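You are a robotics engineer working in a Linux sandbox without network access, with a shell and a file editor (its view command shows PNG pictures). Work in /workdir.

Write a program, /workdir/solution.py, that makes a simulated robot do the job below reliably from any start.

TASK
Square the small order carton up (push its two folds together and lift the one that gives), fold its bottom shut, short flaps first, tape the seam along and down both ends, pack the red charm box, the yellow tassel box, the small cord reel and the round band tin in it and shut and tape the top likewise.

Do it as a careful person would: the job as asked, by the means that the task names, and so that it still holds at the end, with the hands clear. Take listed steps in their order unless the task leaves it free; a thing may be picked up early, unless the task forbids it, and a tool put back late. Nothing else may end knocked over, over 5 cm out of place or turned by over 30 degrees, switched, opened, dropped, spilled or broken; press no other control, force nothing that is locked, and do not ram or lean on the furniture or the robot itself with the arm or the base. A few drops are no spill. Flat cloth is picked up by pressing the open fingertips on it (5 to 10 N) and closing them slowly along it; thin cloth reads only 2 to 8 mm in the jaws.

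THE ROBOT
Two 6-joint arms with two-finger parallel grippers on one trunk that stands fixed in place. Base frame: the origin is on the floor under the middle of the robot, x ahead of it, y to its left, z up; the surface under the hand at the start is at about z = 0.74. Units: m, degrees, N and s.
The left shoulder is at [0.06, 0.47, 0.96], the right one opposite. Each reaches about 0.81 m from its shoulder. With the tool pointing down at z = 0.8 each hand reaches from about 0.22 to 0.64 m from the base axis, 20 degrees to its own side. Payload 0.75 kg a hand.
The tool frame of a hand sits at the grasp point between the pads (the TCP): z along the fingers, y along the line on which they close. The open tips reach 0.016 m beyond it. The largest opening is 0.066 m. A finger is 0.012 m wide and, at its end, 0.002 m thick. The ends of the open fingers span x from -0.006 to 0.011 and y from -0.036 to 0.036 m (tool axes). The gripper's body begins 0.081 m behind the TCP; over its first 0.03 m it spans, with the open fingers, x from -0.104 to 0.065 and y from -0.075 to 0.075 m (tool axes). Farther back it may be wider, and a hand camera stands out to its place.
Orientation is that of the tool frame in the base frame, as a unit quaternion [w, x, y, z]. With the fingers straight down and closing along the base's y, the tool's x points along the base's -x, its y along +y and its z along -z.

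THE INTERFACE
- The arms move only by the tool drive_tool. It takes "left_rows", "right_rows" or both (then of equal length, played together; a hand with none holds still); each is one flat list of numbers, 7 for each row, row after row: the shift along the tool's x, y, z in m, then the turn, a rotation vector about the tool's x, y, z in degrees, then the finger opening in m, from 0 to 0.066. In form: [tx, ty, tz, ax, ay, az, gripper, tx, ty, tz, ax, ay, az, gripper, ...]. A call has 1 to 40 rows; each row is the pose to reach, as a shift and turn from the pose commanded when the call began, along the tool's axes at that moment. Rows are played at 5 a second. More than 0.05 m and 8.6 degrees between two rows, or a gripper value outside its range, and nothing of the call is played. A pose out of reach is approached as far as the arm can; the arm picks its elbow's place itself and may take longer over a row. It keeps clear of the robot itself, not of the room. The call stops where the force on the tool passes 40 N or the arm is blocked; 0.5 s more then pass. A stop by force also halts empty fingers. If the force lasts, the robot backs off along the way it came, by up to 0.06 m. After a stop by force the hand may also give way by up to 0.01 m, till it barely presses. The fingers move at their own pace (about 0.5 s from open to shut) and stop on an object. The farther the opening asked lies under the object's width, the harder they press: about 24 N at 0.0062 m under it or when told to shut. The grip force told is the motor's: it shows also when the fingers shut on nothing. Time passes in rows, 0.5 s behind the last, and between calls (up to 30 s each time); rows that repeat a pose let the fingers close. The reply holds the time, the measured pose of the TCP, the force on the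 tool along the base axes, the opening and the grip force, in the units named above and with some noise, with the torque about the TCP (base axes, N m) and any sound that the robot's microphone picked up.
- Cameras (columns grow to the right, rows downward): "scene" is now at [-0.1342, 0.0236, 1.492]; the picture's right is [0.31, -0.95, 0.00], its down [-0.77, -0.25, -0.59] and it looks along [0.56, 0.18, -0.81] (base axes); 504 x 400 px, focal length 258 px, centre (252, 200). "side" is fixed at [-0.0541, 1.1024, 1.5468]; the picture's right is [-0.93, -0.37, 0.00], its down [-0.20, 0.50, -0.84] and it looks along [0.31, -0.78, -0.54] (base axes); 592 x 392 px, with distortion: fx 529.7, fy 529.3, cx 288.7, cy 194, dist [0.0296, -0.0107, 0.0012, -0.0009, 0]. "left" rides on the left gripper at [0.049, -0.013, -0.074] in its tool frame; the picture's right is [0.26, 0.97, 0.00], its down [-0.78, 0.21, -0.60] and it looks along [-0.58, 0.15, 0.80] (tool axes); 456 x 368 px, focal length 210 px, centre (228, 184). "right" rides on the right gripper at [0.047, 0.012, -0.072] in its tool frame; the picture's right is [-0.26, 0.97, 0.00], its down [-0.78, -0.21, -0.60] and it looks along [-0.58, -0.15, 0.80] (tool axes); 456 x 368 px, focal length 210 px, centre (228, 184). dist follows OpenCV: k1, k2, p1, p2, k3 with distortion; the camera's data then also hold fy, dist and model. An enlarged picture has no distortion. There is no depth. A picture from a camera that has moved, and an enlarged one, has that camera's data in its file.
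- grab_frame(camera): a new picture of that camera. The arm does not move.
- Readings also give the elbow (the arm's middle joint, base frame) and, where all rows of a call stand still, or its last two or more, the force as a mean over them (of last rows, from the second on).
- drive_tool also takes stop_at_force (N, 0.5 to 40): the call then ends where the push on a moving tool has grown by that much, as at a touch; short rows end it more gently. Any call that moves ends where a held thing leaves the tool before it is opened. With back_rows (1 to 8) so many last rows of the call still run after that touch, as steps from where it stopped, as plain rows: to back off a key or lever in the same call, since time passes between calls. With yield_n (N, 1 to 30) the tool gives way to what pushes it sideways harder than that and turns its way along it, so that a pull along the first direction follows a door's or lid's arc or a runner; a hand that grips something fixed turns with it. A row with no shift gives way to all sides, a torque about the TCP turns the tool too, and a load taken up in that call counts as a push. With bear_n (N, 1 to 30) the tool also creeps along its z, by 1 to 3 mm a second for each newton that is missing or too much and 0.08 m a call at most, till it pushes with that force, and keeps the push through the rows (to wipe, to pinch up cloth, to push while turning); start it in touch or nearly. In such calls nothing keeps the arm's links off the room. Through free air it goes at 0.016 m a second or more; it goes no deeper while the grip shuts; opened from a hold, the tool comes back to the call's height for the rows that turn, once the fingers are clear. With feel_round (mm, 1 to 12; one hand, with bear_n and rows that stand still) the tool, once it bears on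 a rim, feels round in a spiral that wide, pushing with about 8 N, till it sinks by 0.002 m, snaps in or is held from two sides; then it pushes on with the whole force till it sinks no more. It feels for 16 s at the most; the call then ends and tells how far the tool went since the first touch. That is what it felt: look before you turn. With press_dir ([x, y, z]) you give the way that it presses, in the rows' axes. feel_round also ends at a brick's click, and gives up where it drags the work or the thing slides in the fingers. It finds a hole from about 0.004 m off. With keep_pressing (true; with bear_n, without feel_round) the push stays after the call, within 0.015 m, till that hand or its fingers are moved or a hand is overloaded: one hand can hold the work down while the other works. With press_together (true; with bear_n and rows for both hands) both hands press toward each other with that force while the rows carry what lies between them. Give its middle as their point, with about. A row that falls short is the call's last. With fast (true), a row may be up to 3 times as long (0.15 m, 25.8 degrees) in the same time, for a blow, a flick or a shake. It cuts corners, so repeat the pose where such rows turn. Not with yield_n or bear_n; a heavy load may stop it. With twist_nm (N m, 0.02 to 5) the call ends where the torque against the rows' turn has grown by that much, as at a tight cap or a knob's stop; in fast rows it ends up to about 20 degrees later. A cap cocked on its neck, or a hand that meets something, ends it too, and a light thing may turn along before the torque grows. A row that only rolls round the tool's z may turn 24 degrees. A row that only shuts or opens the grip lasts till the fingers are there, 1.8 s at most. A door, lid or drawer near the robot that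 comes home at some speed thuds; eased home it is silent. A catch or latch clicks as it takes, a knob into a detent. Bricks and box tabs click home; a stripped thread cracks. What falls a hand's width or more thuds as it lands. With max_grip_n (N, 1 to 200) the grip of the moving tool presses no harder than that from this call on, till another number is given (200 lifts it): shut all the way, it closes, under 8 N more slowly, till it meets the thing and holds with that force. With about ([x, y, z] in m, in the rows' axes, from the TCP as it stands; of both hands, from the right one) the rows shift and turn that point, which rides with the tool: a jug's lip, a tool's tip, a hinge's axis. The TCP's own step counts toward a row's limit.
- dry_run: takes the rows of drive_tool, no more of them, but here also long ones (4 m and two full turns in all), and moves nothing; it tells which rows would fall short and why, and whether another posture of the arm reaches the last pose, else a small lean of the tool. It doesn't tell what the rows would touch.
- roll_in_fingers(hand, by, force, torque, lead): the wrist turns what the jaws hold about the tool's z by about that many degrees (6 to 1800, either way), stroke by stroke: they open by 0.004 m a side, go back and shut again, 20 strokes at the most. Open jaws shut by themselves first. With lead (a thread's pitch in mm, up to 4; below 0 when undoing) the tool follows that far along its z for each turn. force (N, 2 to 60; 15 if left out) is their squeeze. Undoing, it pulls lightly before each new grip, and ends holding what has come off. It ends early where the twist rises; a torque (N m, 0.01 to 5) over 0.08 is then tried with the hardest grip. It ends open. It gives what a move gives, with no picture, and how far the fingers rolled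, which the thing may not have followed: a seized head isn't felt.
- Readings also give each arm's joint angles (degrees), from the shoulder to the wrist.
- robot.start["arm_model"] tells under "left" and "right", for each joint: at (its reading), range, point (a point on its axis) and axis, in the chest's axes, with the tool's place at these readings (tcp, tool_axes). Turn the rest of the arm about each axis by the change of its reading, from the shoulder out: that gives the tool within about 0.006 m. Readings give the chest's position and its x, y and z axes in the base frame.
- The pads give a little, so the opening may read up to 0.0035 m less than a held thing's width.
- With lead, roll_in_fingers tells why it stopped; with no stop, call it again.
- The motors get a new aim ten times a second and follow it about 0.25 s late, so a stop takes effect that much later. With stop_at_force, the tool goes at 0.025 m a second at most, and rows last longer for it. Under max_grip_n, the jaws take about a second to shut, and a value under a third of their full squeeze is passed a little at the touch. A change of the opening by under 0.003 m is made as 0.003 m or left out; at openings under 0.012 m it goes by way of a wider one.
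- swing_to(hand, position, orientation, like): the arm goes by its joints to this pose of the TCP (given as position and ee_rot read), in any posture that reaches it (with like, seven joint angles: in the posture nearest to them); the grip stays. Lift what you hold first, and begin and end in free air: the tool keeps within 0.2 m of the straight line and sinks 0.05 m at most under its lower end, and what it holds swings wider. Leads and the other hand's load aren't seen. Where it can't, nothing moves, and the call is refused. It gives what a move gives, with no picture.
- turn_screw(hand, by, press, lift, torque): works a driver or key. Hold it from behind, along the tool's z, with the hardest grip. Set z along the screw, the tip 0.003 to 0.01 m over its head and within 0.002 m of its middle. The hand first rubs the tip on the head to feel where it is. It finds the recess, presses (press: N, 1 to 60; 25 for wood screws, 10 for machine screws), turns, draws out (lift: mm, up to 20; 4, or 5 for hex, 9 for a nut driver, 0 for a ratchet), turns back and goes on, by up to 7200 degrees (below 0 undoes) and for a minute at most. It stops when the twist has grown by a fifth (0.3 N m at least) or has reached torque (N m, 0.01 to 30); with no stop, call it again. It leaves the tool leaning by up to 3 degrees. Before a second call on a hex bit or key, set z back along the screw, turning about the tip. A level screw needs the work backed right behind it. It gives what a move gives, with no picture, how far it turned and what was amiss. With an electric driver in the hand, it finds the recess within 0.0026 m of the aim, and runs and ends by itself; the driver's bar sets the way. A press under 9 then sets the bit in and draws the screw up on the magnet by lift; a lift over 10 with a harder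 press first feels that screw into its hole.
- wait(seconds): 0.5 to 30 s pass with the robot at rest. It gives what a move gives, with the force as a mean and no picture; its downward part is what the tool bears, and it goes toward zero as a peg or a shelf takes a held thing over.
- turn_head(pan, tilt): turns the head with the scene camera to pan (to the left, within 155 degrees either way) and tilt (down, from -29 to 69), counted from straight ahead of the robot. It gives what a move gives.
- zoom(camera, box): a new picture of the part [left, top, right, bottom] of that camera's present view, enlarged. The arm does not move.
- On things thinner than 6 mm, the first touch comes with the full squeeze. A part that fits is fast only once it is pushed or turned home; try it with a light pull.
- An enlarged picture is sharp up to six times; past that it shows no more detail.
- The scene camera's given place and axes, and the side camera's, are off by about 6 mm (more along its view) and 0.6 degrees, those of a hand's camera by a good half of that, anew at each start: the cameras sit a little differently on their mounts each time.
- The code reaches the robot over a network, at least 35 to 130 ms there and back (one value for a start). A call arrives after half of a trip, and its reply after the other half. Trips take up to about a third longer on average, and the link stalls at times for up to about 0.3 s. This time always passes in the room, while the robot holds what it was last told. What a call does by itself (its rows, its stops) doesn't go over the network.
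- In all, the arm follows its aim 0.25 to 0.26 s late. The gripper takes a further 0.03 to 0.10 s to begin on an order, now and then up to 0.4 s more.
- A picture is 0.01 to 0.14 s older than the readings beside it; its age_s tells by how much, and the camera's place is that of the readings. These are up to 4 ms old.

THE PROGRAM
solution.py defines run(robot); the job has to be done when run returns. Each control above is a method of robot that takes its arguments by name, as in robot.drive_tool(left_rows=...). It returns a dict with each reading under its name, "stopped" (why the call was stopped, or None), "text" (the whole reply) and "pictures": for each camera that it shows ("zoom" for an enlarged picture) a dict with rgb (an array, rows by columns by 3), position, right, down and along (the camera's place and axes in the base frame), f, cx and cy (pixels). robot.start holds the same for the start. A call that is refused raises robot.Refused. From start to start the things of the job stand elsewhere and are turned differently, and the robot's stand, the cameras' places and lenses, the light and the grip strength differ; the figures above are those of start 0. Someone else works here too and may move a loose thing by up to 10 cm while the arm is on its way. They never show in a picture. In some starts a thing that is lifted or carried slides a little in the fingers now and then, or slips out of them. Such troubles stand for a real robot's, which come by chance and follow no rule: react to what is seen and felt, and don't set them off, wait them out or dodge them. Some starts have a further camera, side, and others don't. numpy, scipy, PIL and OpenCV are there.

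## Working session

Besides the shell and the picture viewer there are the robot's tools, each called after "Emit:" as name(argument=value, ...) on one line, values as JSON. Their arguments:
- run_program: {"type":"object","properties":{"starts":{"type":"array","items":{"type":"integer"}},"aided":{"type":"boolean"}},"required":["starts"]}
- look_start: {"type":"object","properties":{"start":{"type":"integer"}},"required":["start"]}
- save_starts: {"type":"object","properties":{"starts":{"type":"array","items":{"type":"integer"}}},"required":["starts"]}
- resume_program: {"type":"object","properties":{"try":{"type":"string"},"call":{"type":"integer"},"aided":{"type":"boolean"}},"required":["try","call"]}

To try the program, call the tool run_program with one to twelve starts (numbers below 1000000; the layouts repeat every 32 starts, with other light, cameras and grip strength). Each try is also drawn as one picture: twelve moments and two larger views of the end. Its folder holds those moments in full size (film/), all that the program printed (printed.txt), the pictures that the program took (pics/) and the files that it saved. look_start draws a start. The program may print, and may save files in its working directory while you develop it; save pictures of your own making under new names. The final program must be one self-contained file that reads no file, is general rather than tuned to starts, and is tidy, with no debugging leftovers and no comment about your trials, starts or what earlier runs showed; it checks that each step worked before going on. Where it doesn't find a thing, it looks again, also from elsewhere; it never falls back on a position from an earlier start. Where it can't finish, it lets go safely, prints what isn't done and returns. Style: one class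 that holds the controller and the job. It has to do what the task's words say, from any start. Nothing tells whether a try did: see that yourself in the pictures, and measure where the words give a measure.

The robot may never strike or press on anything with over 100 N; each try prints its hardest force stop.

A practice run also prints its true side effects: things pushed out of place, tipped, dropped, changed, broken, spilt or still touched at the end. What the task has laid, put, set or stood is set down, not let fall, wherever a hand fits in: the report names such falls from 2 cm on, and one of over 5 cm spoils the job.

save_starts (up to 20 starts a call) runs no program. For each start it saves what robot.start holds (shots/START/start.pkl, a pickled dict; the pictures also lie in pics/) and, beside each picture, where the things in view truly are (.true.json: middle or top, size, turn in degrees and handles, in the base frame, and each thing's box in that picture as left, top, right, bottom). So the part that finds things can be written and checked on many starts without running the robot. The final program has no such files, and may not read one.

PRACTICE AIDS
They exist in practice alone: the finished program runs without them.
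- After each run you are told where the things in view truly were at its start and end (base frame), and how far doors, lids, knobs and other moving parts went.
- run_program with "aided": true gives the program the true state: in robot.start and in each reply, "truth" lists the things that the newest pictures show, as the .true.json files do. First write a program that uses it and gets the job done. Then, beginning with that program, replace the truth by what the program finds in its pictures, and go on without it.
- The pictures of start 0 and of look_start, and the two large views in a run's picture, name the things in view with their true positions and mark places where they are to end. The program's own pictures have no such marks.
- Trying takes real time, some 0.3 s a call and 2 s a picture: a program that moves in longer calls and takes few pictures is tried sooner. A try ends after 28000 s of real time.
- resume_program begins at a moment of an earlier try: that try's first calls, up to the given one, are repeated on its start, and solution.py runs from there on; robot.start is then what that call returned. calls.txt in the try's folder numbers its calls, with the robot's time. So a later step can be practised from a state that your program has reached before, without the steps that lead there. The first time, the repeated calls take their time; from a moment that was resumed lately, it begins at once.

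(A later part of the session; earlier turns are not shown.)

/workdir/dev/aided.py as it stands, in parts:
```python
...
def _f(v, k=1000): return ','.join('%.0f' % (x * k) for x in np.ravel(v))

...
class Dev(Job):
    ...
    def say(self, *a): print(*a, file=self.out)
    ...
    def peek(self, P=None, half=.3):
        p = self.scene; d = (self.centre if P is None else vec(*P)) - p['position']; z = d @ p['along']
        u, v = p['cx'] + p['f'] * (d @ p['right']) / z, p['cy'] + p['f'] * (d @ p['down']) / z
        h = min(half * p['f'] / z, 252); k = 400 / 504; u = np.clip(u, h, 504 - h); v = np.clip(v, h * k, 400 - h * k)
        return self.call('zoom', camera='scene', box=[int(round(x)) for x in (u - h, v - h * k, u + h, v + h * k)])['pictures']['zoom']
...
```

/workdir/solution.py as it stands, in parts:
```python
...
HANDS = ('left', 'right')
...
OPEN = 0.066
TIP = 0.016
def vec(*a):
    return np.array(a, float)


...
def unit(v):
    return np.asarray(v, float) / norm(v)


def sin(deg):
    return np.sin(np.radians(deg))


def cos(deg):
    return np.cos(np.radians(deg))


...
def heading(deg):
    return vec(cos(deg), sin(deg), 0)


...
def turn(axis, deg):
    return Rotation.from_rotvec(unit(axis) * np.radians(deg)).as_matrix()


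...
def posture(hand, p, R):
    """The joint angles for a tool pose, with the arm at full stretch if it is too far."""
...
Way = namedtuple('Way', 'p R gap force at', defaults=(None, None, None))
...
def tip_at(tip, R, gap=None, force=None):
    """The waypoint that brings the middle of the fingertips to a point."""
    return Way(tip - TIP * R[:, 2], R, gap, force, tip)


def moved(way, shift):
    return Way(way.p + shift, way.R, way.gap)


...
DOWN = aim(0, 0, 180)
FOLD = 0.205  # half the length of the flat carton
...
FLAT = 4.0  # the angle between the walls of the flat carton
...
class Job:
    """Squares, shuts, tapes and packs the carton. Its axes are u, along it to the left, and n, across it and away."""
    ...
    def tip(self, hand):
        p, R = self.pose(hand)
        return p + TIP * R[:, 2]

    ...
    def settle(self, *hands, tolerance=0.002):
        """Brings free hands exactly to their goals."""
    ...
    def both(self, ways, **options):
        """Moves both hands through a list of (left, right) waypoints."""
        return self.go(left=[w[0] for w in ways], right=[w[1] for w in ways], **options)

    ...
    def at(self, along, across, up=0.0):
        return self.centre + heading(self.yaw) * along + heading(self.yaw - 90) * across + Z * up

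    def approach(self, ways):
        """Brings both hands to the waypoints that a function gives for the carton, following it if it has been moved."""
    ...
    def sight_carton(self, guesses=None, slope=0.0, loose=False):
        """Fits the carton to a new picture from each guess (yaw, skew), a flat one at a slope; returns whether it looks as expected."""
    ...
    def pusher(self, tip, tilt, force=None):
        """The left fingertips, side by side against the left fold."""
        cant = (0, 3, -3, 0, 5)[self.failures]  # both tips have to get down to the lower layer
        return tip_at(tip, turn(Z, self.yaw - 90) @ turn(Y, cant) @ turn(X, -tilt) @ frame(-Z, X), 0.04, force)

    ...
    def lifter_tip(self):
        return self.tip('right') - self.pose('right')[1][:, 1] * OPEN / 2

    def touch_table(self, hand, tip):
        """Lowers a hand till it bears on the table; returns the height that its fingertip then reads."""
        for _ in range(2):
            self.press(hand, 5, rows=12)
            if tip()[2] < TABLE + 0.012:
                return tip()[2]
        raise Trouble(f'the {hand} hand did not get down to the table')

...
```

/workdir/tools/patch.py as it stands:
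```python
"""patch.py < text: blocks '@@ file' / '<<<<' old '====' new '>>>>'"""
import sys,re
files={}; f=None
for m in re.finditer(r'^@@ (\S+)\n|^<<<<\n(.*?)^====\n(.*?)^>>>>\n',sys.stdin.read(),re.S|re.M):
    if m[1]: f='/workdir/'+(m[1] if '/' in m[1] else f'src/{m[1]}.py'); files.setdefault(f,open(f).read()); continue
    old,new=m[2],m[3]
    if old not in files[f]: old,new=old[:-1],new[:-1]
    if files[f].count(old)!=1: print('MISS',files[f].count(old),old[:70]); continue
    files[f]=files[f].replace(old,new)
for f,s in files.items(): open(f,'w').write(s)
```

View /workdir/view/a.png

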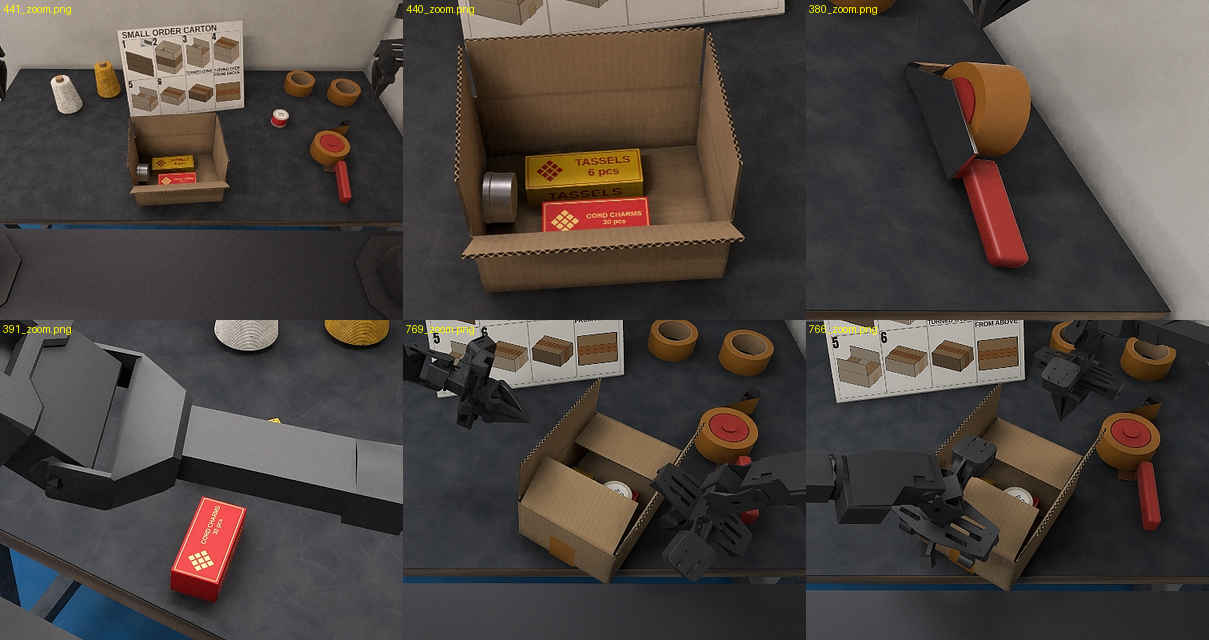

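```bash
cd /workdir && cat mka.sh && cat > dev/sq.py <<'E'
class Sq(Dev):
    def lifter(self, tip, swivel, tilt, force=None):
        R = turn(heading(self.yaw - 90), self.leanR * sin(swivel)) @ turn(Z, self.yaw - 90 + swivel) @ turn(X, tilt) @ DOWN
        return Way(tip - TIP * R[:, 2] + R[:, 1] * OPEN / 2 + heading(self.yaw) * 0.008 * sin(swivel), R, OPEN, force, tip)
    leanR = 0
    def note(self, tag, *a):
        if tag in ('touch',): return
        super().note(tag, *a)
    def square(self):
        swivel = next((s for s in range(-85, -45, 4) if 0 < posture('right', *self.lifter(self.at(0.03 - FOLD, 0), s, 22)[:2])[5] < 166), -45)
        self.say('swivel', swivel)
        tilt = 12
        def beside(up, a=.02, b=.018):
            return self.pusher(self.at(FOLD + a, 0, up), tilt), self.lifter(self.at(-FOLD - b, 0, up), swivel, 22)
        self.approach(partial(beside, 0.08)); self.both([beside(0.05)], step=.012)
        u, first = heading(self.yaw), True
        for self.leanR in LEANS:
            row = []
            for tilt in TILTS:
                self.both([beside(0.016, *((.02, .018) if first else (.012, .012)))], step=0.012); self.settle(*HANDS)
                try:
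                    ground = self.touch_table('left', partial(self.tip, 'left')), self.touch_table('right', self.lifter_tip)
                    fence, ram = self.goal['left']._replace(at=self.tip('left')), moved(self.goal['right'], 0.003 * Z)
                    self.both([(fence, ram)] + [(fence._replace(force=-push * u - 7 * Z), tip_at(ram.p + TIP * ram.R[:, 2] + (0.04 if first else .026) * u, ram.R, None, push * u)) for push in range(0, 14, 2)], step=0.005, hold=3)
                    left, right = (vec(*tip[:2], height) for tip, height in zip((self.tip('left'), self.lifter_tip() + 0.008 * u), ground))
                    def opened(angle, k=1):
                        across, down = unit(vec(0.24 + 0.17 * cos(angle), 0.17 * sin(angle))); push = 22 * k
                        fold = right + u * 0.17 * (1 - cos(angle)) + Z * (0.17 * sin(angle) + .002)
                        return self.pusher(left, tilt, -push * across * u - 7 * Z), self.lifter(fold, swivel, 22, push * (across * u - down * Z))
                    self.both([opened(a) for a in (.1, .2, .5, 1, 2, 4, 6)], step=.012, hold=3); self.peek()
                    w = self.seen.get('left wall') or self.seen.get('right wall'); b = self.seen.get('back wall')
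                    row.append('%4.1f/%2.0f' % (w['now'] if w else 180 - b['now'], (b['centre'][2] - .752) * 1000 if b else -1))
                    self.both([opened(3), opened(1), opened(.5, .3)], step=.012, hold=1)
                except Trouble as e: row.append('  T    ')
                if first: home = self.centre.copy(); first = False
                self.both([(moved(self.goal['left']._replace(force=None), .012 * u + .006 * Z), moved(self.goal['right']._replace(force=None), -.012 * u + .006 * Z))], step=.012)
                self.sight_quiet()
                d = (self.centre - home) @ u
                if d > .02:   # push it back
                    self.both([beside(0.006, .012, d + .02), (self.pusher(self.at(FOLD - d + .004, 0, .006), tilt), beside(.006, 0, d + .02)[1])], step=.008); self.both([(self.pusher(self.at(FOLD - d + .02, 0, .016), tilt), beside(.016, 0, d + .02)[1])]); self.sight_quiet()
            self.say('lean%3d:' % self.leanR, *row)
    def sight_quiet(self): Job.sight_carton(self); self.skew = FLAT
def run(robot): Sq(robot).run()
E
./mka.sh 3 && (echo "LEANS=(0,6,-6); TILTS=(6,10,14,18,22,26)"; cat dev/sq.py) >> solution.py && python3 -c "import ast;ast.parse(open('solution.py').read())"
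```

```text
#!/bin/bash
# mka.sh LAST [run step]: aided build
cd /workdir; python3 - "$@" <<'P'
import sys,os
a=sys.argv[1:]
see=open('src/see.py').read()
s=open('src/geom.py').read()+open('src/eye.py').read()+open('src/job.py').read().replace('#CTRL','\n'+open('src/ctrl.py').read()).replace('#SEE',see)
s+=f'\n\nLAST={a[0]}; RESUME={(a[1],int(a[2])) if len(a)>1 else None}\n'+open('dev/aided.py').read()
open('solution.py','w').write(s)
P
python3 -m py_compile solution.py
```

Emit:
run_program(starts=[145,139,125,143], aided=true)

```text
start 145: the program ran to its end; ended at 665 s after 434 calls; force stops 15, the hardest at 58 N; side effects: order cord was dropped, not set down; small cord reel was let fall 7 cm into its place; picture: runs/100_start145/film.png
truly, at the start (base frame, m): small order carton middle [0.424, 0.041, 0.742], turned -111.0 degrees; red charm box middle [0.386, 0.251, 0.758], turned 38.0 degrees; small order carton inside top [0.383, 0.056, 0.828], turned -111.0 degrees; yellow tassel box middle [0.5, 0.261, 0.756], turned -93.0 degrees; small cord reel middle [0.298, -0.295, 0.759], turned 89.0 degrees; round band tin middle [0.466, -0.301, 0.755], turned -99.0 degrees; small order carton back wall middle [0.365, -0.118, 0.752], turned to 178.0 degrees (shut 90.0, open 0.0); small order carton back bottom flap middle [0.277, -0.086, 0.752], turned to 0.0 degrees (shut 90.0, open 0.0); small order carton back top flap middle [0.453, -0.151, 0.752], turned to 0.0 degrees (shut 90.0, open 0.0); small order carton left bottom flap middle [0.353, 0.105, 0.749], turned to 0.0 degrees (shut 90.0, open 0.0); small order carton front bottom flap middle [0.337, 0.074, 0.742], turned to 0.0 degrees (shut 90.0, open 0.0); small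 order carton left wall middle [0.437, 0.074, 0.749], turned to 2.0 degrees (shut 90.0, open 0.0); small order carton front top flap middle [0.512, 0.008, 0.742], turned to 0.0 degrees (shut 90.0, open 0.0); small order carton left top flap middle [0.521, 0.042, 0.749], turned to 0.0 degrees (shut 90.0, open 0.0); carton leaflet middle [0.714, 0.031, 0.873], turned -96.0 degrees
truly, at the end (base frame, m): small order carton middle [0.353, -0.139, 0.742], turned -109.0 degrees; red charm box middle [0.395, 0.274, 0.758], turned 33.0 degrees; small order carton inside top [0.311, -0.125, 0.828], turned -109.0 degrees; yellow tassel box middle [0.5, 0.282, 0.756], turned -94.0 degrees; small cord reel middle [0.278, -0.448, 0.759], turned 89.0 degrees; round band tin middle [0.482, -0.306, 0.755], turned -98.0 degrees; small order carton left wall middle [0.364, -0.106, 0.749], turned to 2.0 degrees (shut 90.0, open 0.0); small order carton back wall middle [0.299, -0.3, 0.752], turned to 178.0 degrees (shut 90.0, open 0.0); small order carton left bottom flap middle [0.279, -0.077, 0.749], turned to -0.0 degrees (shut 90.0, open 0.0); small order carton left top flap middle [0.449, -0.134, 0.748], turned to 0.2 degrees (shut 90.0, open 0.0); small order carton back top flap middle [0.388, -0.33, 0.752], turned to 0.1 degrees (shut 90.0, open 0.0); small order carton front bottom flap middle [0.264, -0.109, 0.742], turned to 0.0 degrees (shut 90.0, open 0.0); small order carton back bottom flap middle [0.21, -0.27, 0.751], turned to 0.3 degrees (shut 90.0, open 0.0); small order carton front top flap middle [0.442, -0.169, 0.742], turned to 0.1 degrees (shut 90.0, open 0.0); red tape gun middle [0.502, -0.445, 0.769], turned 5.0 degrees; carton leaflet middle [0.714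, 0.031, 0.873], turned -96.0 degrees
truly, parts that move: small order carton back wall turns from 90 (shut) to 0 (open) degrees: 178 at the start, 170.5 to 178 on the way, 178 at the end; small order carton back bottom flap turns from 90 (shut) to 0 (open) degrees: 0 at the start, 0 to 0.4 on the way, 0.3 at the end; small order carton back top flap turns from 90 (shut) to 0 (open) degrees: 0 at the start, 0 to 0.1 on the way, 0.1 at the end; small order carton left bottom flap turns from 90 (shut) to 0 (open) degrees: 0 at the start, -0.4 to 0.1 on the way, -0 at the end; small order carton front bottom flap turns from 90 (shut) to 0 (open) degrees: 0 at the start, 0 to 0.1 on the way, 0 at the end; small order carton left wall turns from 90 (shut) to 0 (open) degrees: 2 at the start, 2 to 9.5 on the way, 2 at the end; small order carton front top flap turns from 90 (shut) to 0 (open) degrees: 0 at the start, 0 to 0.3 on the way, 0.1 at the end; small order carton left top flap turns from 90 (shut) to 0 (open) degrees: 0 at the start, 0 to 0.2 on the way, 0.2 at the end
Trying again to square the carton, because stopped in row 10 (right hand): the force on the tool passed its limit at 46 N (the readings are from after the stop).
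Trying again to square the carton, because stopped in row 3 (right hand): the arm was blocked.

start 139: the program ran to its end; ended at 345 s after 300 calls; force stops 0; side effects: none; picture: runs/100_start139/film.png
truly, at the start (base frame, m): red charm box middle [0.395, 0.205, 0.758], turned 5.0 degrees; small order carton inside top [0.449, 0.019, 0.828], turned -112.0 degrees; yellow tassel box middle [0.531, 0.279, 0.756], turned -41.0 degrees; small cord reel middle [0.365, -0.31, 0.759], turned 94.0 degrees; round band tin middle [0.586, -0.314, 0.755], turned 77.0 degrees; small order carton left bottom flap middle [0.421, 0.069, 0.749], turned to 0.0 degrees (shut 90.0, open 0.0); small order carton front bottom flap middle [0.404, 0.038, 0.742], turned to 0.0 degrees (shut 90.0, open 0.0); small order carton left wall middle [0.504, 0.035, 0.749], turned to 2.0 degrees (shut 90.0, open 0.0); small order carton back bottom flap middle [0.339, -0.119, 0.752], turned to 0.0 degrees (shut 90.0, open 0.0); small order carton left top flap middle [0.587, 0.001, 0.749], turned to 0.0 degrees (shut 90.0, open 0.0); small order carton right bottom flap middle [0.33, -0.153, 0.745], turned to -0.0 degrees (shut 90.0, open 0.0); small order carton front top flap middle [0.577, -0.033, 0.742], turned to 0.0 degrees (shut 90.0, open 0.0); small order carton back wall middle [0.426, -0.155, 0.752], turned to 178.0 degrees (shut 90.0, open 0.0); small order carton right wall middle [0.413, -0.187, 0.745], turned to 2.0 degrees (shut 90.0, open 0.0); small order carton back top flap middle [0.513, -0.19, 0.752], turned to 0.0 degrees (shut 90.0, open 0.0); small order carton right top flap middle [0.496, -0.221, 0.745], turned to -0.0 degrees (shut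 90.0, open 0.0)
truly, at the end (base frame, m): red charm box middle [0.389, 0.233, 0.758], turned 5.0 degrees; small order carton inside top [0.482, 0.063, 0.828], turned -118.0 degrees; yellow tassel box middle [0.531, 0.279, 0.756], turned -41.0 degrees; small cord reel middle [0.333, -0.342, 0.759], turned 92.0 degrees; round band tin middle [0.586, -0.314, 0.755], turned 77.0 degrees; small order carton left wall middle [0.538, 0.072, 0.749], turned to 2.0 degrees (shut 90.0, open 0.0); small order carton left bottom flap middle [0.459, 0.115, 0.748], turned to 0.2 degrees (shut 90.0, open 0.0); small order carton right wall middle [0.423, -0.139, 0.745], turned to 2.0 degrees (shut 90.0, open 0.0); small order carton left top flap middle [0.617, 0.03, 0.748], turned to 0.2 degrees (shut 90.0, open 0.0); small order carton right top flap middle [0.502, -0.182, 0.745], turned to 0.3 degrees (shut 90.0, open 0.0); small order carton front bottom flap middle [0.438, 0.086, 0.742], turned to 0.1 degrees (shut 90.0, open 0.0); small order carton back wall middle [0.44, -0.108, 0.752], turned to 178.0 degrees (shut 90.0, open 0.0); small order carton front top flap middle [0.603, -0.003, 0.742], turned to 0.1 degrees (shut 90.0, open 0.0); small order carton right bottom flap middle [0.344, -0.096, 0.745], turned to 0.3 degrees (shut 90.0, open 0.0); small order carton back top flap middle [0.523, -0.153, 0.752], turned to 0.0 degrees (shut 90.0, open 0.0); small order carton back bottom flap middle [0.358, -0.063, 0.752], turned to 0.1 degrees (shut 90.0, open 0.0)
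truly, parts that move: small order carton left bottom flap turns from 90 (shut) to 0 (open) degrees: 0 at the start, -0.2 to 0.2 on the way, 0.2 at the end; small order carton front bottom flap turns from 90 (shut) to 0 (open) degrees: 0 at the start, 0 to 0.2 on the way, 0.1 at the end; small order carton left wall turns from 90 (shut) to 0 (open) degrees: 2 at the start, 2 to 16.2 on the way, 2 at the end; small order carton back bottom flap turns from 90 (shut) to 0 (open) degrees: 0 at the start, 0 to 0.1 on the way, 0.1 at the end; small order carton left top flap turns from 90 (shut) to 0 (open) degrees: 0 at the start, 0 to 0.3 on the way, 0.2 at the end; small order carton right bottom flap turns from 90 (shut) to 0 (open) degrees: -0 at the start, -0 to 0.3 on the way, 0.3 at the end; small order carton front top flap turns from 90 (shut) to 0 (open) degrees: 0 at the start, 0 to 0.1 on the way, 0.1 at the end; small order carton back wall turns from 90 (shut) to 0 (open) degrees: 178 at the start, 163.7 to 178 on the way, 178 at the end

start 125: the program ran to its end; ended at 535 s after 352 calls; force stops 0; side effects: order carton back is still touched; picture: runs/100_start125/film.png
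truly, at the start (base frame, m): small order carton middle [0.482, 0.035, 0.742], turned -90.0 degrees; red charm box middle [0.362, 0.211, 0.758], turned 143.0 degrees; small order carton inside top [0.437, 0.035, 0.828], turned -90.0 degrees; yellow tassel box middle [0.606, 0.255, 0.756], turned -60.0 degrees; small cord reel middle [0.352, -0.301, 0.759], turned -29.0 degrees; round band tin middle [0.509, -0.313, 0.755], turned 100.0 degrees; small order carton back bottom flap middle [0.388, -0.135, 0.752], turned to 0.0 degrees (shut 90.0, open 0.0); small order carton back wall middle [0.482, -0.135, 0.752], turned to 178.0 degrees (shut 90.0, open 0.0); small order carton left bottom flap middle [0.392, 0.07, 0.749], turned to 0.0 degrees (shut 90.0, open 0.0); small order carton back top flap middle [0.576, -0.135, 0.752], turned to 0.0 degrees (shut 90.0, open 0.0); small order carton front bottom flap middle [0.388, 0.035, 0.742], turned to 0.0 degrees (shut 90.0, open 0.0); small order carton left wall middle [0.482, 0.07, 0.749], turned to 2.0 degrees (shut 90.0, open 0.0); small order carton front top flap middle [0.576, 0.035, 0.742], turned to 0.0 degrees (shut 90.0, open 0.0); small order carton left top flap middle [0.572, 0.07, 0.749], turned to 0.0 degrees (shut 90.0, open 0.0); red tape gun middle [0.511, -0.438, 0.769], turned 5.0 degrees
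truly, at the end (base frame, m): small order carton middle [0.386, -0.043, 0.746], turned -39.0 degrees; red charm box middle [0.339, 0.26, 0.758], turned 152.0 degrees; small order carton inside top [0.36, -0.079, 0.833], turned -39.0 degrees; yellow tassel box middle [0.612, 0.262, 0.756], turned -53.0 degrees; small cord reel middle [0.329, -0.335, 0.759], turned -29.0 degrees; round band tin middle [0.572, -0.336, 0.755], turned 89.0 degrees; small order carton back top flap middle [0.577, -0.078, 0.75], turned to 0.3 degrees (shut 90.0, open 0.0); small order carton back wall middle [0.518, -0.15, 0.75], turned to 178.0 degrees (shut 90.0, open 0.0); small order carton left wall middle [0.359, -0.021, 0.754], turned to 2.0 degrees (shut 90.0, open 0.0); small order carton left bottom flap middle [0.302, -0.09, 0.754], turned to 0.1 degrees (shut 90.0, open 0.0); small order carton left top flap middle [0.416, 0.049, 0.754], turned to 0.3 degrees (shut 90.0, open 0.0); small order carton front bottom flap middle [0.327, -0.115, 0.746], turned to 0.3 degrees (shut 90.0, open 0.0); small order carton back bottom flap middle [0.458, -0.223, 0.75], turned to 0.3 degrees (shut 90.0, open 0.0); small order carton front top flap middle [0.446, 0.03, 0.746], turned to -0.0 degrees (shut 90.0, open 0.0); carton leaflet middle [0.866, -0.05, 0.873], turned -90.0 degrees; red tape gun middle [0.511, -0.438, 0.769], turned 5.0 degrees
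truly, parts that move: small order carton back bottom flap turns from 90 (shut) to 0 (open) degrees: 0 at the start, 0 to 0.3 on the way, 0.3 at the end; small order carton back wall turns from 90 (shut) to 0 (open) degrees: 178 at the start, 174.1 to 178 on the way, 178 at the end; small order carton left bottom flap turns from 90 (shut) to 0 (open) degrees: 0 at the start, -0.1 to 0.1 on the way, 0.1 at the end; small order carton back top flap turns from 90 (shut) to 0 (open) degrees: 0 at the start, -0.2 to 0.4 on the way, 0.3 at the end; small order carton front bottom flap turns from 90 (shut) to 0 (open) degrees: 0 at the start, 0 to 0.3 on the way, 0.3 at the end; small order carton left wall turns from 90 (shut) to 0 (open) degrees: 2 at the start, 2 to 5.9 on the way, 2 at the end; small order carton front top flap turns from 90 (shut) to 0 (open) degrees: 0 at the start, 0 to 0.7 on the way, -0 at the end; small order carton left top flap turns from 90 (shut) to 0 (open) degrees: 0 at the start, -0.3 to 0.3 on the way, 0.3 at the end
Trying again to make room, because the small cord reel is not in the hand.

start 143: the program ran to its end; ended at 446 s after 294 calls; force stops 2, the hardest at 41 N; side effects: none; picture: runs/100_start143/film.png
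truly, at the start (base frame, m): small order carton middle [0.432, 0.035, 0.742], turned -90.0 degrees; red charm box middle [0.319, 0.254, 0.758], turned -122.0 degrees; small order carton inside top [0.387, 0.035, 0.828], turned -90.0 degrees; yellow tassel box middle [0.512, 0.346, 0.756], turned 95.0 degrees; small cord reel middle [0.343, -0.303, 0.759], turned -100.0 degrees; round band tin middle [0.452, -0.325, 0.755], turned -90.0 degrees; small order carton left bottom flap middle [0.342, 0.07, 0.749], turned to 0.0 degrees (shut 90.0, open 0.0); small order carton left wall middle [0.432, 0.07, 0.749], turned to 2.0 degrees (shut 90.0, open 0.0); small order carton back bottom flap middle [0.338, -0.135, 0.752], turned to 0.0 degrees (shut 90.0, open 0.0); small order carton front bottom flap middle [0.338, 0.035, 0.742], turned to 0.0 degrees (shut 90.0, open 0.0); small order carton back wall middle [0.432, -0.135, 0.752], turned to 178.0 degrees (shut 90.0, open 0.0); small order carton left top flap middle [0.522, 0.07, 0.749], turned to 0.0 degrees (shut 90.0, open 0.0); small order carton front top flap middle [0.526, 0.035, 0.742], turned to 0.0 degrees (shut 90.0, open 0.0); small order carton back top flap middle [0.526, -0.135, 0.752], turned to 0.0 degrees (shut 90.0, open 0.0); red tape gun middle [0.461, -0.438, 0.769], turned 5.0 degrees
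truly, at the end (base frame, m): small order carton middle [0.404, 0.061, 0.742], turned -60.0 degrees; red charm box middle [0.316, 0.26, 0.758], turned -123.0 degrees; small order carton inside top [0.366, 0.039, 0.828], turned -60.0 degrees; yellow tassel box middle [0.512, 0.346, 0.756], turned 95.0 degrees; small cord reel middle [0.289, -0.325, 0.759], turned -69.0 degrees; round band tin middle [0.452, -0.327, 0.755], turned -90.0 degrees; small order carton left wall middle [0.387, 0.092, 0.749], turned to 2.0 degrees (shut 90.0, open 0.0); small order carton left top flap middle [0.465, 0.137, 0.749], turned to -0.3 degrees (shut 90.0, open 0.0); small order carton left bottom flap middle [0.309, 0.047, 0.749], turned to 0.1 degrees (shut 90.0, open 0.0); small order carton front top flap middle [0.486, 0.108, 0.742], turned to 0.6 degrees (shut 90.0, open 0.0); small order carton front bottom flap middle [0.323, 0.014, 0.742], turned to 0.2 degrees (shut 90.0, open 0.0); small order carton right wall middle [0.507, -0.117, 0.745], turned to 2.0 degrees (shut 90.0, open 0.0); small order carton back wall middle [0.489, -0.086, 0.752], turned to 178.0 degrees (shut 90.0, open 0.0); small order carton back top flap middle [0.57, -0.039, 0.752], turned to -0.3 degrees (shut 90.0, open 0.0); small order carton back bottom flap middle [0.408, -0.133, 0.752], turned to 0.1 degrees (shut 90.0, open 0.0); red tape gun middle [0.461, -0.438, 0.769], turned 5.0 degrees
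truly, parts that move: small order carton left bottom flap turns from 90 (shut) to 0 (open) degrees: 0 at the start, 0 to 0.1 on the way, 0.1 at the end; small order carton left wall turns from 90 (shut) to 0 (open) degrees: 2 at the start, 2 to 7.8 on the way, 2 at the end; small order carton back bottom flap turns from 90 (shut) to 0 (open) degrees: 0 at the start, 0 to 0.1 on the way, 0.1 at the end; small order carton front bottom flap turns from 90 (shut) to 0 (open) degrees: 0 at the start, 0 to 0.3 on the way, 0.2 at the end; small order carton back wall turns from 90 (shut) to 0 (open) degrees: 178 at the start, 172.2 to 178 on the way, 178 at the end; small order carton left top flap turns from 90 (shut) to 0 (open) degrees: 0 at the start, -0.5 to 0 on the way, -0.3 at the end; small order carton front top flap turns from 90 (shut) to 0 (open) degrees: 0 at the start, 0 to 0.9 on the way, 0.6 at the end; small order carton back top flap turns from 90 (shut) to 0 (open) degrees: 0 at the start, -0.5 to 0 on the way, -0.3 at the end
```

```bash
cd /workdir; for s in 145 139 125 143; do echo == $s; sed -n '/^## 2/,$p' runs/100_start$s/log.txt | grep -v "carton [0-9]" | cut -c1-150 | head -12; done
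```

```text
== 145
## 2 square the carton @90
swivel -53
   TEXT 119 right hand out of reach, approached as far as the arm can: row 1 (row 1: joint 6 at its end (1 is at the shoulder); short by 0.002
   TEXT 120 right hand out of reach, approached as far as the arm can: row 1 (row 1: joint 6 at its end (1 is at the shoulder); short by 0.002
   TEXT 122 right hand out of reach, approached as far as the arm can: row 1 (row 1: joint 6 at its end (1 is at the shoulder); short by 0.002
   TEXT 123 right hand out of reach, approached as far as the arm can: row 2 (row 2: joint 6 at its end (1 is at the shoulder); short by 0.0 m
   TEXT 126 right hand out of reach, approached as far as the arm can: row 1 (row 1: joint 6 at its end (1 is at the shoulder); short by 0.009
   TEXT 127 right hand out of reach, approached as far as the arm can: row 2 (row 2: joint 6 at its end (1 is at the shoulder); short by 0.007
   TEXT 128 right hand out of reach, approached as far as the arm can: row 1 (row 1: joint 6 at its end (1 is at the shoulder); short by 0.006
   TEXT 130 right hand out of reach, approached as far as the arm can: row 1 (row 1: joint 6 at its end (1 is at the shoulder); short by 0.005
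   TEXT 131 right hand out of reach, approached as far as the arm can: row 2 (row 2: joint 6 at its end (1 is at the shoulder); short by 0.0 m
   TEXT 134 right hand out of reach, approached as far as the arm can: row 1 (row 1: joint 6 at its end (1 is at the shoulder); short by 0.008
== 139
## 2 square the carton @103
swivel -65
   TEXT 170 left hand out of reach, approached as far as the arm can: row 11 (row 11: joint 2 at its end (1 is at the shoulder); short by 0.0 
lean  0:  6.7/14  6.7/13 13.0/26   T       T       T    
   TEXT 193 left hand out of reach, approached as far as the arm can: row 1 (row 1: joint 2 at its end (1 is at the shoulder); short by 0.008 
   TEXT 194 left hand out of reach, approached as far as the arm can: row 1 (row 1: joint 2 at its end (1 is at the shoulder); short by 0.004 
   TEXT 195 left hand out of reach, approached as far as the arm can: row 1 (row 1: joint 2 at its end (1 is at the shoulder); short by 0.015 
   TEXT 196 left hand out of reach, approached as far as the arm can: row 1 (row 1: joint 2 at its end (1 is at the shoulder); short by 0.012 
   TEXT 198 left hand out of reach, approached as far as the arm can: row 1 (row 1: joint 2 at its end (1 is at the shoulder); short by 0.008 
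   TEXT 199 left hand out of reach, approached as far as the arm can: row 1 (row 1: joint 2 at its end (1 is at the shoulder); short by 0.021 
   TEXT 201 left hand out of reach, approached as far as the arm can: row 1 (row 1: joint 2 at its end (1 is at the shoulder); short by 0.007 
   TEXT 202 left hand out of reach, approached as far as the arm can: row 1 (row 1: joint 2 at its end (1 is at the shoulder); short by 0.01 m
== 125
## 2 square the carton @136
swivel -85
lean  0:  2.0/ 7  5.0/ 8  5.9/12  2.0/ 4  2.5/ 8  2.0/ 0
lean  6:  2.0/ 5  2.0/ 7  2.0/ 6  2.0/-1  2.0/11  2.0/10
   TEXT 335 right hand out of reach, approached as far as the arm can: row 9 (row 9: joint 2 at its end (1 is at the shoulder); short by 0.0 m
   TEXT 337 left hand out of reach, approached as far as the arm can: row 2 (row 2: the arm would meet the robot's body; short by 0.004 m and 
   TEXT 339 left hand out of reach, approached as far as the arm can: row 1 (row 1: the arm would meet the robot's body; short by 0.031 m and 
   TEXT 346 right hand out of reach, approached as far as the arm can: row 8 (row 8: joint 2 at its end (1 is at the shoulder); short by 0.0 m
   TEXT 348 left hand out of reach, approached as far as the arm can: row 2 (row 2: the arm would meet the robot's body; short by 0.009 m and 
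   TEXT 350 left hand out of reach, approached as far as the arm can: row 1 (row 1: the arm would meet the robot's body; short by 0.017 m and 
lean -6:  2.0/ 0  2.5/ 9  2.0/23  2.0/-2  2.0/ 0  2.0/ 0
== 143
## 2 square the carton @66
swivel -85
   STOP 88 in row 4 (left hand): limit at 40 N  l1,0,-0 F-4,2,8
lean  0:  7.0/14   T      6.9/14  6.3/12  5.5/10  6.1/12
   STOP 164 in row 3 (left hand): limit at 41 N  l-0,-0,0 F-3,2,7
lean  6:  5.9/11   T      2.0/ 9  2.0/ 8  5.6/12  2.0/ 9
lean -6:  7.7/17  7.8/17  7.3/16  7.8/18  6.2/12  5.8/15
```

```bash
cd /workdir && for s in 145 139; do echo == $s; grep "^lean\|TROUBLE" runs/100_start$s/log.txt | cut -c1-120; done; sed -n '/^## 1/,/^## 2/p' runs/100_start145/log.txt | grep -v "thing [ct]" | cut -c1-150; grep -c STOP runs/100_start145/log.txt; grep STOP runs/100_start145/log.txt | head -5 | cut -c1-120
```

```text
== 145
lean  0:  2.0/11  2.0/ 0   T       T       T       T    
lean  6:  2.0/-1   T       T       T       T       T    
!TROUBLE stopped in row 10 (right hand): the force on the tool passed its limit at 46 N (the readin
!TROUBLE stopped in row 3 (right hand): the arm was blocked
lean  0:   T      9.5/21   T       T       T       T    
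lean  6:  2.0/12   T       T       T       T       T    
lean -6:  2.0/ 0  8.5/18   T      2.0/ 0   T       T    
== 139
lean  0:  6.7/14  6.7/13 13.0/26   T       T       T    
lean  6: 16.2/33   T       T       T       T       T    
lean -6:   T       T       T       T       T       T    
## 1 make room @37
[38|34] aside tassel [0.495,0.26,0.756] [0.5,0.28,0.756]: item-tcp(-167,-134,372) t0
[52|46] at tassel: L e(0,1,0) F(0,-0,1) g66 item-tcp(-2,-0,11) t0
[55|51] gripped tassel: L e(-2,2,-3) F(0,1,5) g44 item-tcp(-1,-0,8) t0
[63|62] aside cord [0.296,-0.294,0.759] [0.3,-0.33,0.759]: item-tcp(34,101,368) t0
[80|80] at cord: R e(0,1,1) F(-2,-2,2) g66 item-tcp(8,6,6) t0
[83|84] gripped cord: R e(2,2,1) F(-2,-0,2) g53 item-tcp(8,9,6) t0
## 2 square the carton @90
17
   STOP 225 in row 10 (right hand): limit at 46 N  r11,-10,11 F0,-0,1
   STOP 241 in row 18 (right hand): the arm was blocked (hand on something outside) r-10,6,-1 F2,-1,1
   STOP 250 in row 7 (right hand): limit at 45 N  r-5,-6,-21 F-0,0,-1
   STOP 258 in row 10 (right hand): limit at 42 N  r-13,-6,-6 F-4,-1,9
   STOP 267 in row 4 (left hand): limit at 41 N  l-0,1,1 F-2,4,6
```

```bash
cd /workdir && python3 tools/patch.py <<'P'
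@@ job
<<<<
        return abs(self.yaw - 90) > 26
====
        return not 77 < self.yaw < 115
>>>>
P
cat > dev/sq.py <<'E'
class Sq(Dev):
    def lifter(self, tip, swivel, tilt, force=None):
        R = turn(heading(self.yaw - 90), self.leanR * sin(swivel)) @ turn(Z, self.yaw - 90 + swivel) @ turn(X, tilt) @ DOWN
        return Way(tip - TIP * R[:, 2] + R[:, 1] * OPEN / 2 + heading(self.yaw) * 0.008 * sin(swivel), R, OPEN, force, tip)
    leanR = 0
    def note(self, tag, *a):
        if tag in ('touch',): return
        super().note(tag, *a)
    def square(self):
        row = []
        for self.leanR, tilt, sweep in VARS * 2:
            swivel = next((s for s in range(-85, -45, 4) if 0 < posture('right', *self.lifter(self.at(0.03 - FOLD, 0), s, 22)[:2])[5] < 160), -45)
            def beside(up): return self.pusher(self.at(FOLD + .02, 0, up), tilt), self.lifter(self.at(-FOLD - .018, 0, up), swivel, 22)
            u = heading(self.yaw)
            try:
                if not row: self.approach(partial(beside, 0.08))
                self.both([beside(0.04), beside(0.02)], step=0.012); self.settle(*HANDS)
                ground = self.touch_table('left', partial(self.tip, 'left')), self.touch_table('right', self.lifter_tip)
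                fence, ram = self.goal['left']._replace(at=self.tip('left')), moved(self.goal['right'], 0.003 * Z)
                self.both([(fence, ram)] + [(fence._replace(force=-push * u - 7 * Z), tip_at(ram.p + TIP * ram.R[:, 2] + 0.04 * u, ram.R, None, push * u)) for push in range(0, 14, 2)], step=0.005, hold=3)
                left, right = (vec(*tip[:2], height) for tip, height in zip((self.tip('left'), self.lifter_tip() + 0.008 * u), ground))
                def opened(angle, k=1, shift=0, up=0, t=None, lean=None):
                    if lean is not None: self.leanR = lean
                    across, down = unit(vec(0.24 + 0.17 * cos(angle), 0.17 * sin(angle))); push = 22 * k
                    fold = right + u * 0.17 * (1 - cos(angle)) + Z * (0.17 * sin(angle) + .002) + shift
                    return self.pusher(left + shift + up * Z, t or tilt, -push * across * u - 7 * Z * (not up)), self.lifter(fold, swivel, 22, push * (across * u - down * Z))
                if sweep: self.both([opened(a, t=t, lean=l) for a, t, l in ((.1, 12, 0), (.2, 12, 0), (.5, 12, 0), (1, 12, 0), (2, 12, -1), (2.5, 13, -2), (3, 14, -3), (3.5, 15, -4), (4, 16, -5), (4.5, 17, -6), (5, 17, -7), (5.5, 15, -7), (6, 12, -7), (6, 12, -4))], step=.012, hold=3)
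                else: self.both([opened(a) for a in (.1, .2, .5, 1, 2, 4, 6)], step=.012, hold=3)
                self.peek(); w = self.seen.get('left wall') or self.seen.get('right wall'); b = self.seen.get('back wall')
                row.append('%4.1f/%2.0f' % (w['now'] if w else 180 - b['now'], (b['centre'][2] - .752) * 1000 if b else -1))
                self.both([opened(3), opened(1), opened(.5, .4), opened(.5, .4, 0, .003), opened(.5, .4, -.024 * u, .003)], step=.012, hold=1)
                self.both([(moved(self.goal['left']._replace(force=None), .015 * u + z * Z), moved(self.goal['right']._replace(force=None), -.015 * u + z * Z)) for z in (.004, .04)], step=.012)
            except Trouble as e:
                row.append('  T    '); self.say('  ', str(e)[:70]); self.both([(moved(self.goal['left']._replace(force=None), .015 * u + .05 * Z), moved(self.goal['right']._replace(force=None), -.015 * u + .05 * Z))], step=.012)
            Job.sight_carton(self); self.skew = FLAT
            if len(row) % len(VARS) == 0: self.say('lean', *row[-len(VARS):], 'at', _f(self.centre[:2]), '%.0f' % self.yaw, swivel)
def run(robot): Sq(robot).run()
E
./mka.sh 3 && (echo "VARS=[(0,12,0),(-4,12,0),(-4,16,0),(-8,14,0),(0,12,1)]"; cat dev/sq.py) >> solution.py && python3 -c "import ast;ast.parse(open('solution.py').read())"
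```

```text
(no output)
```

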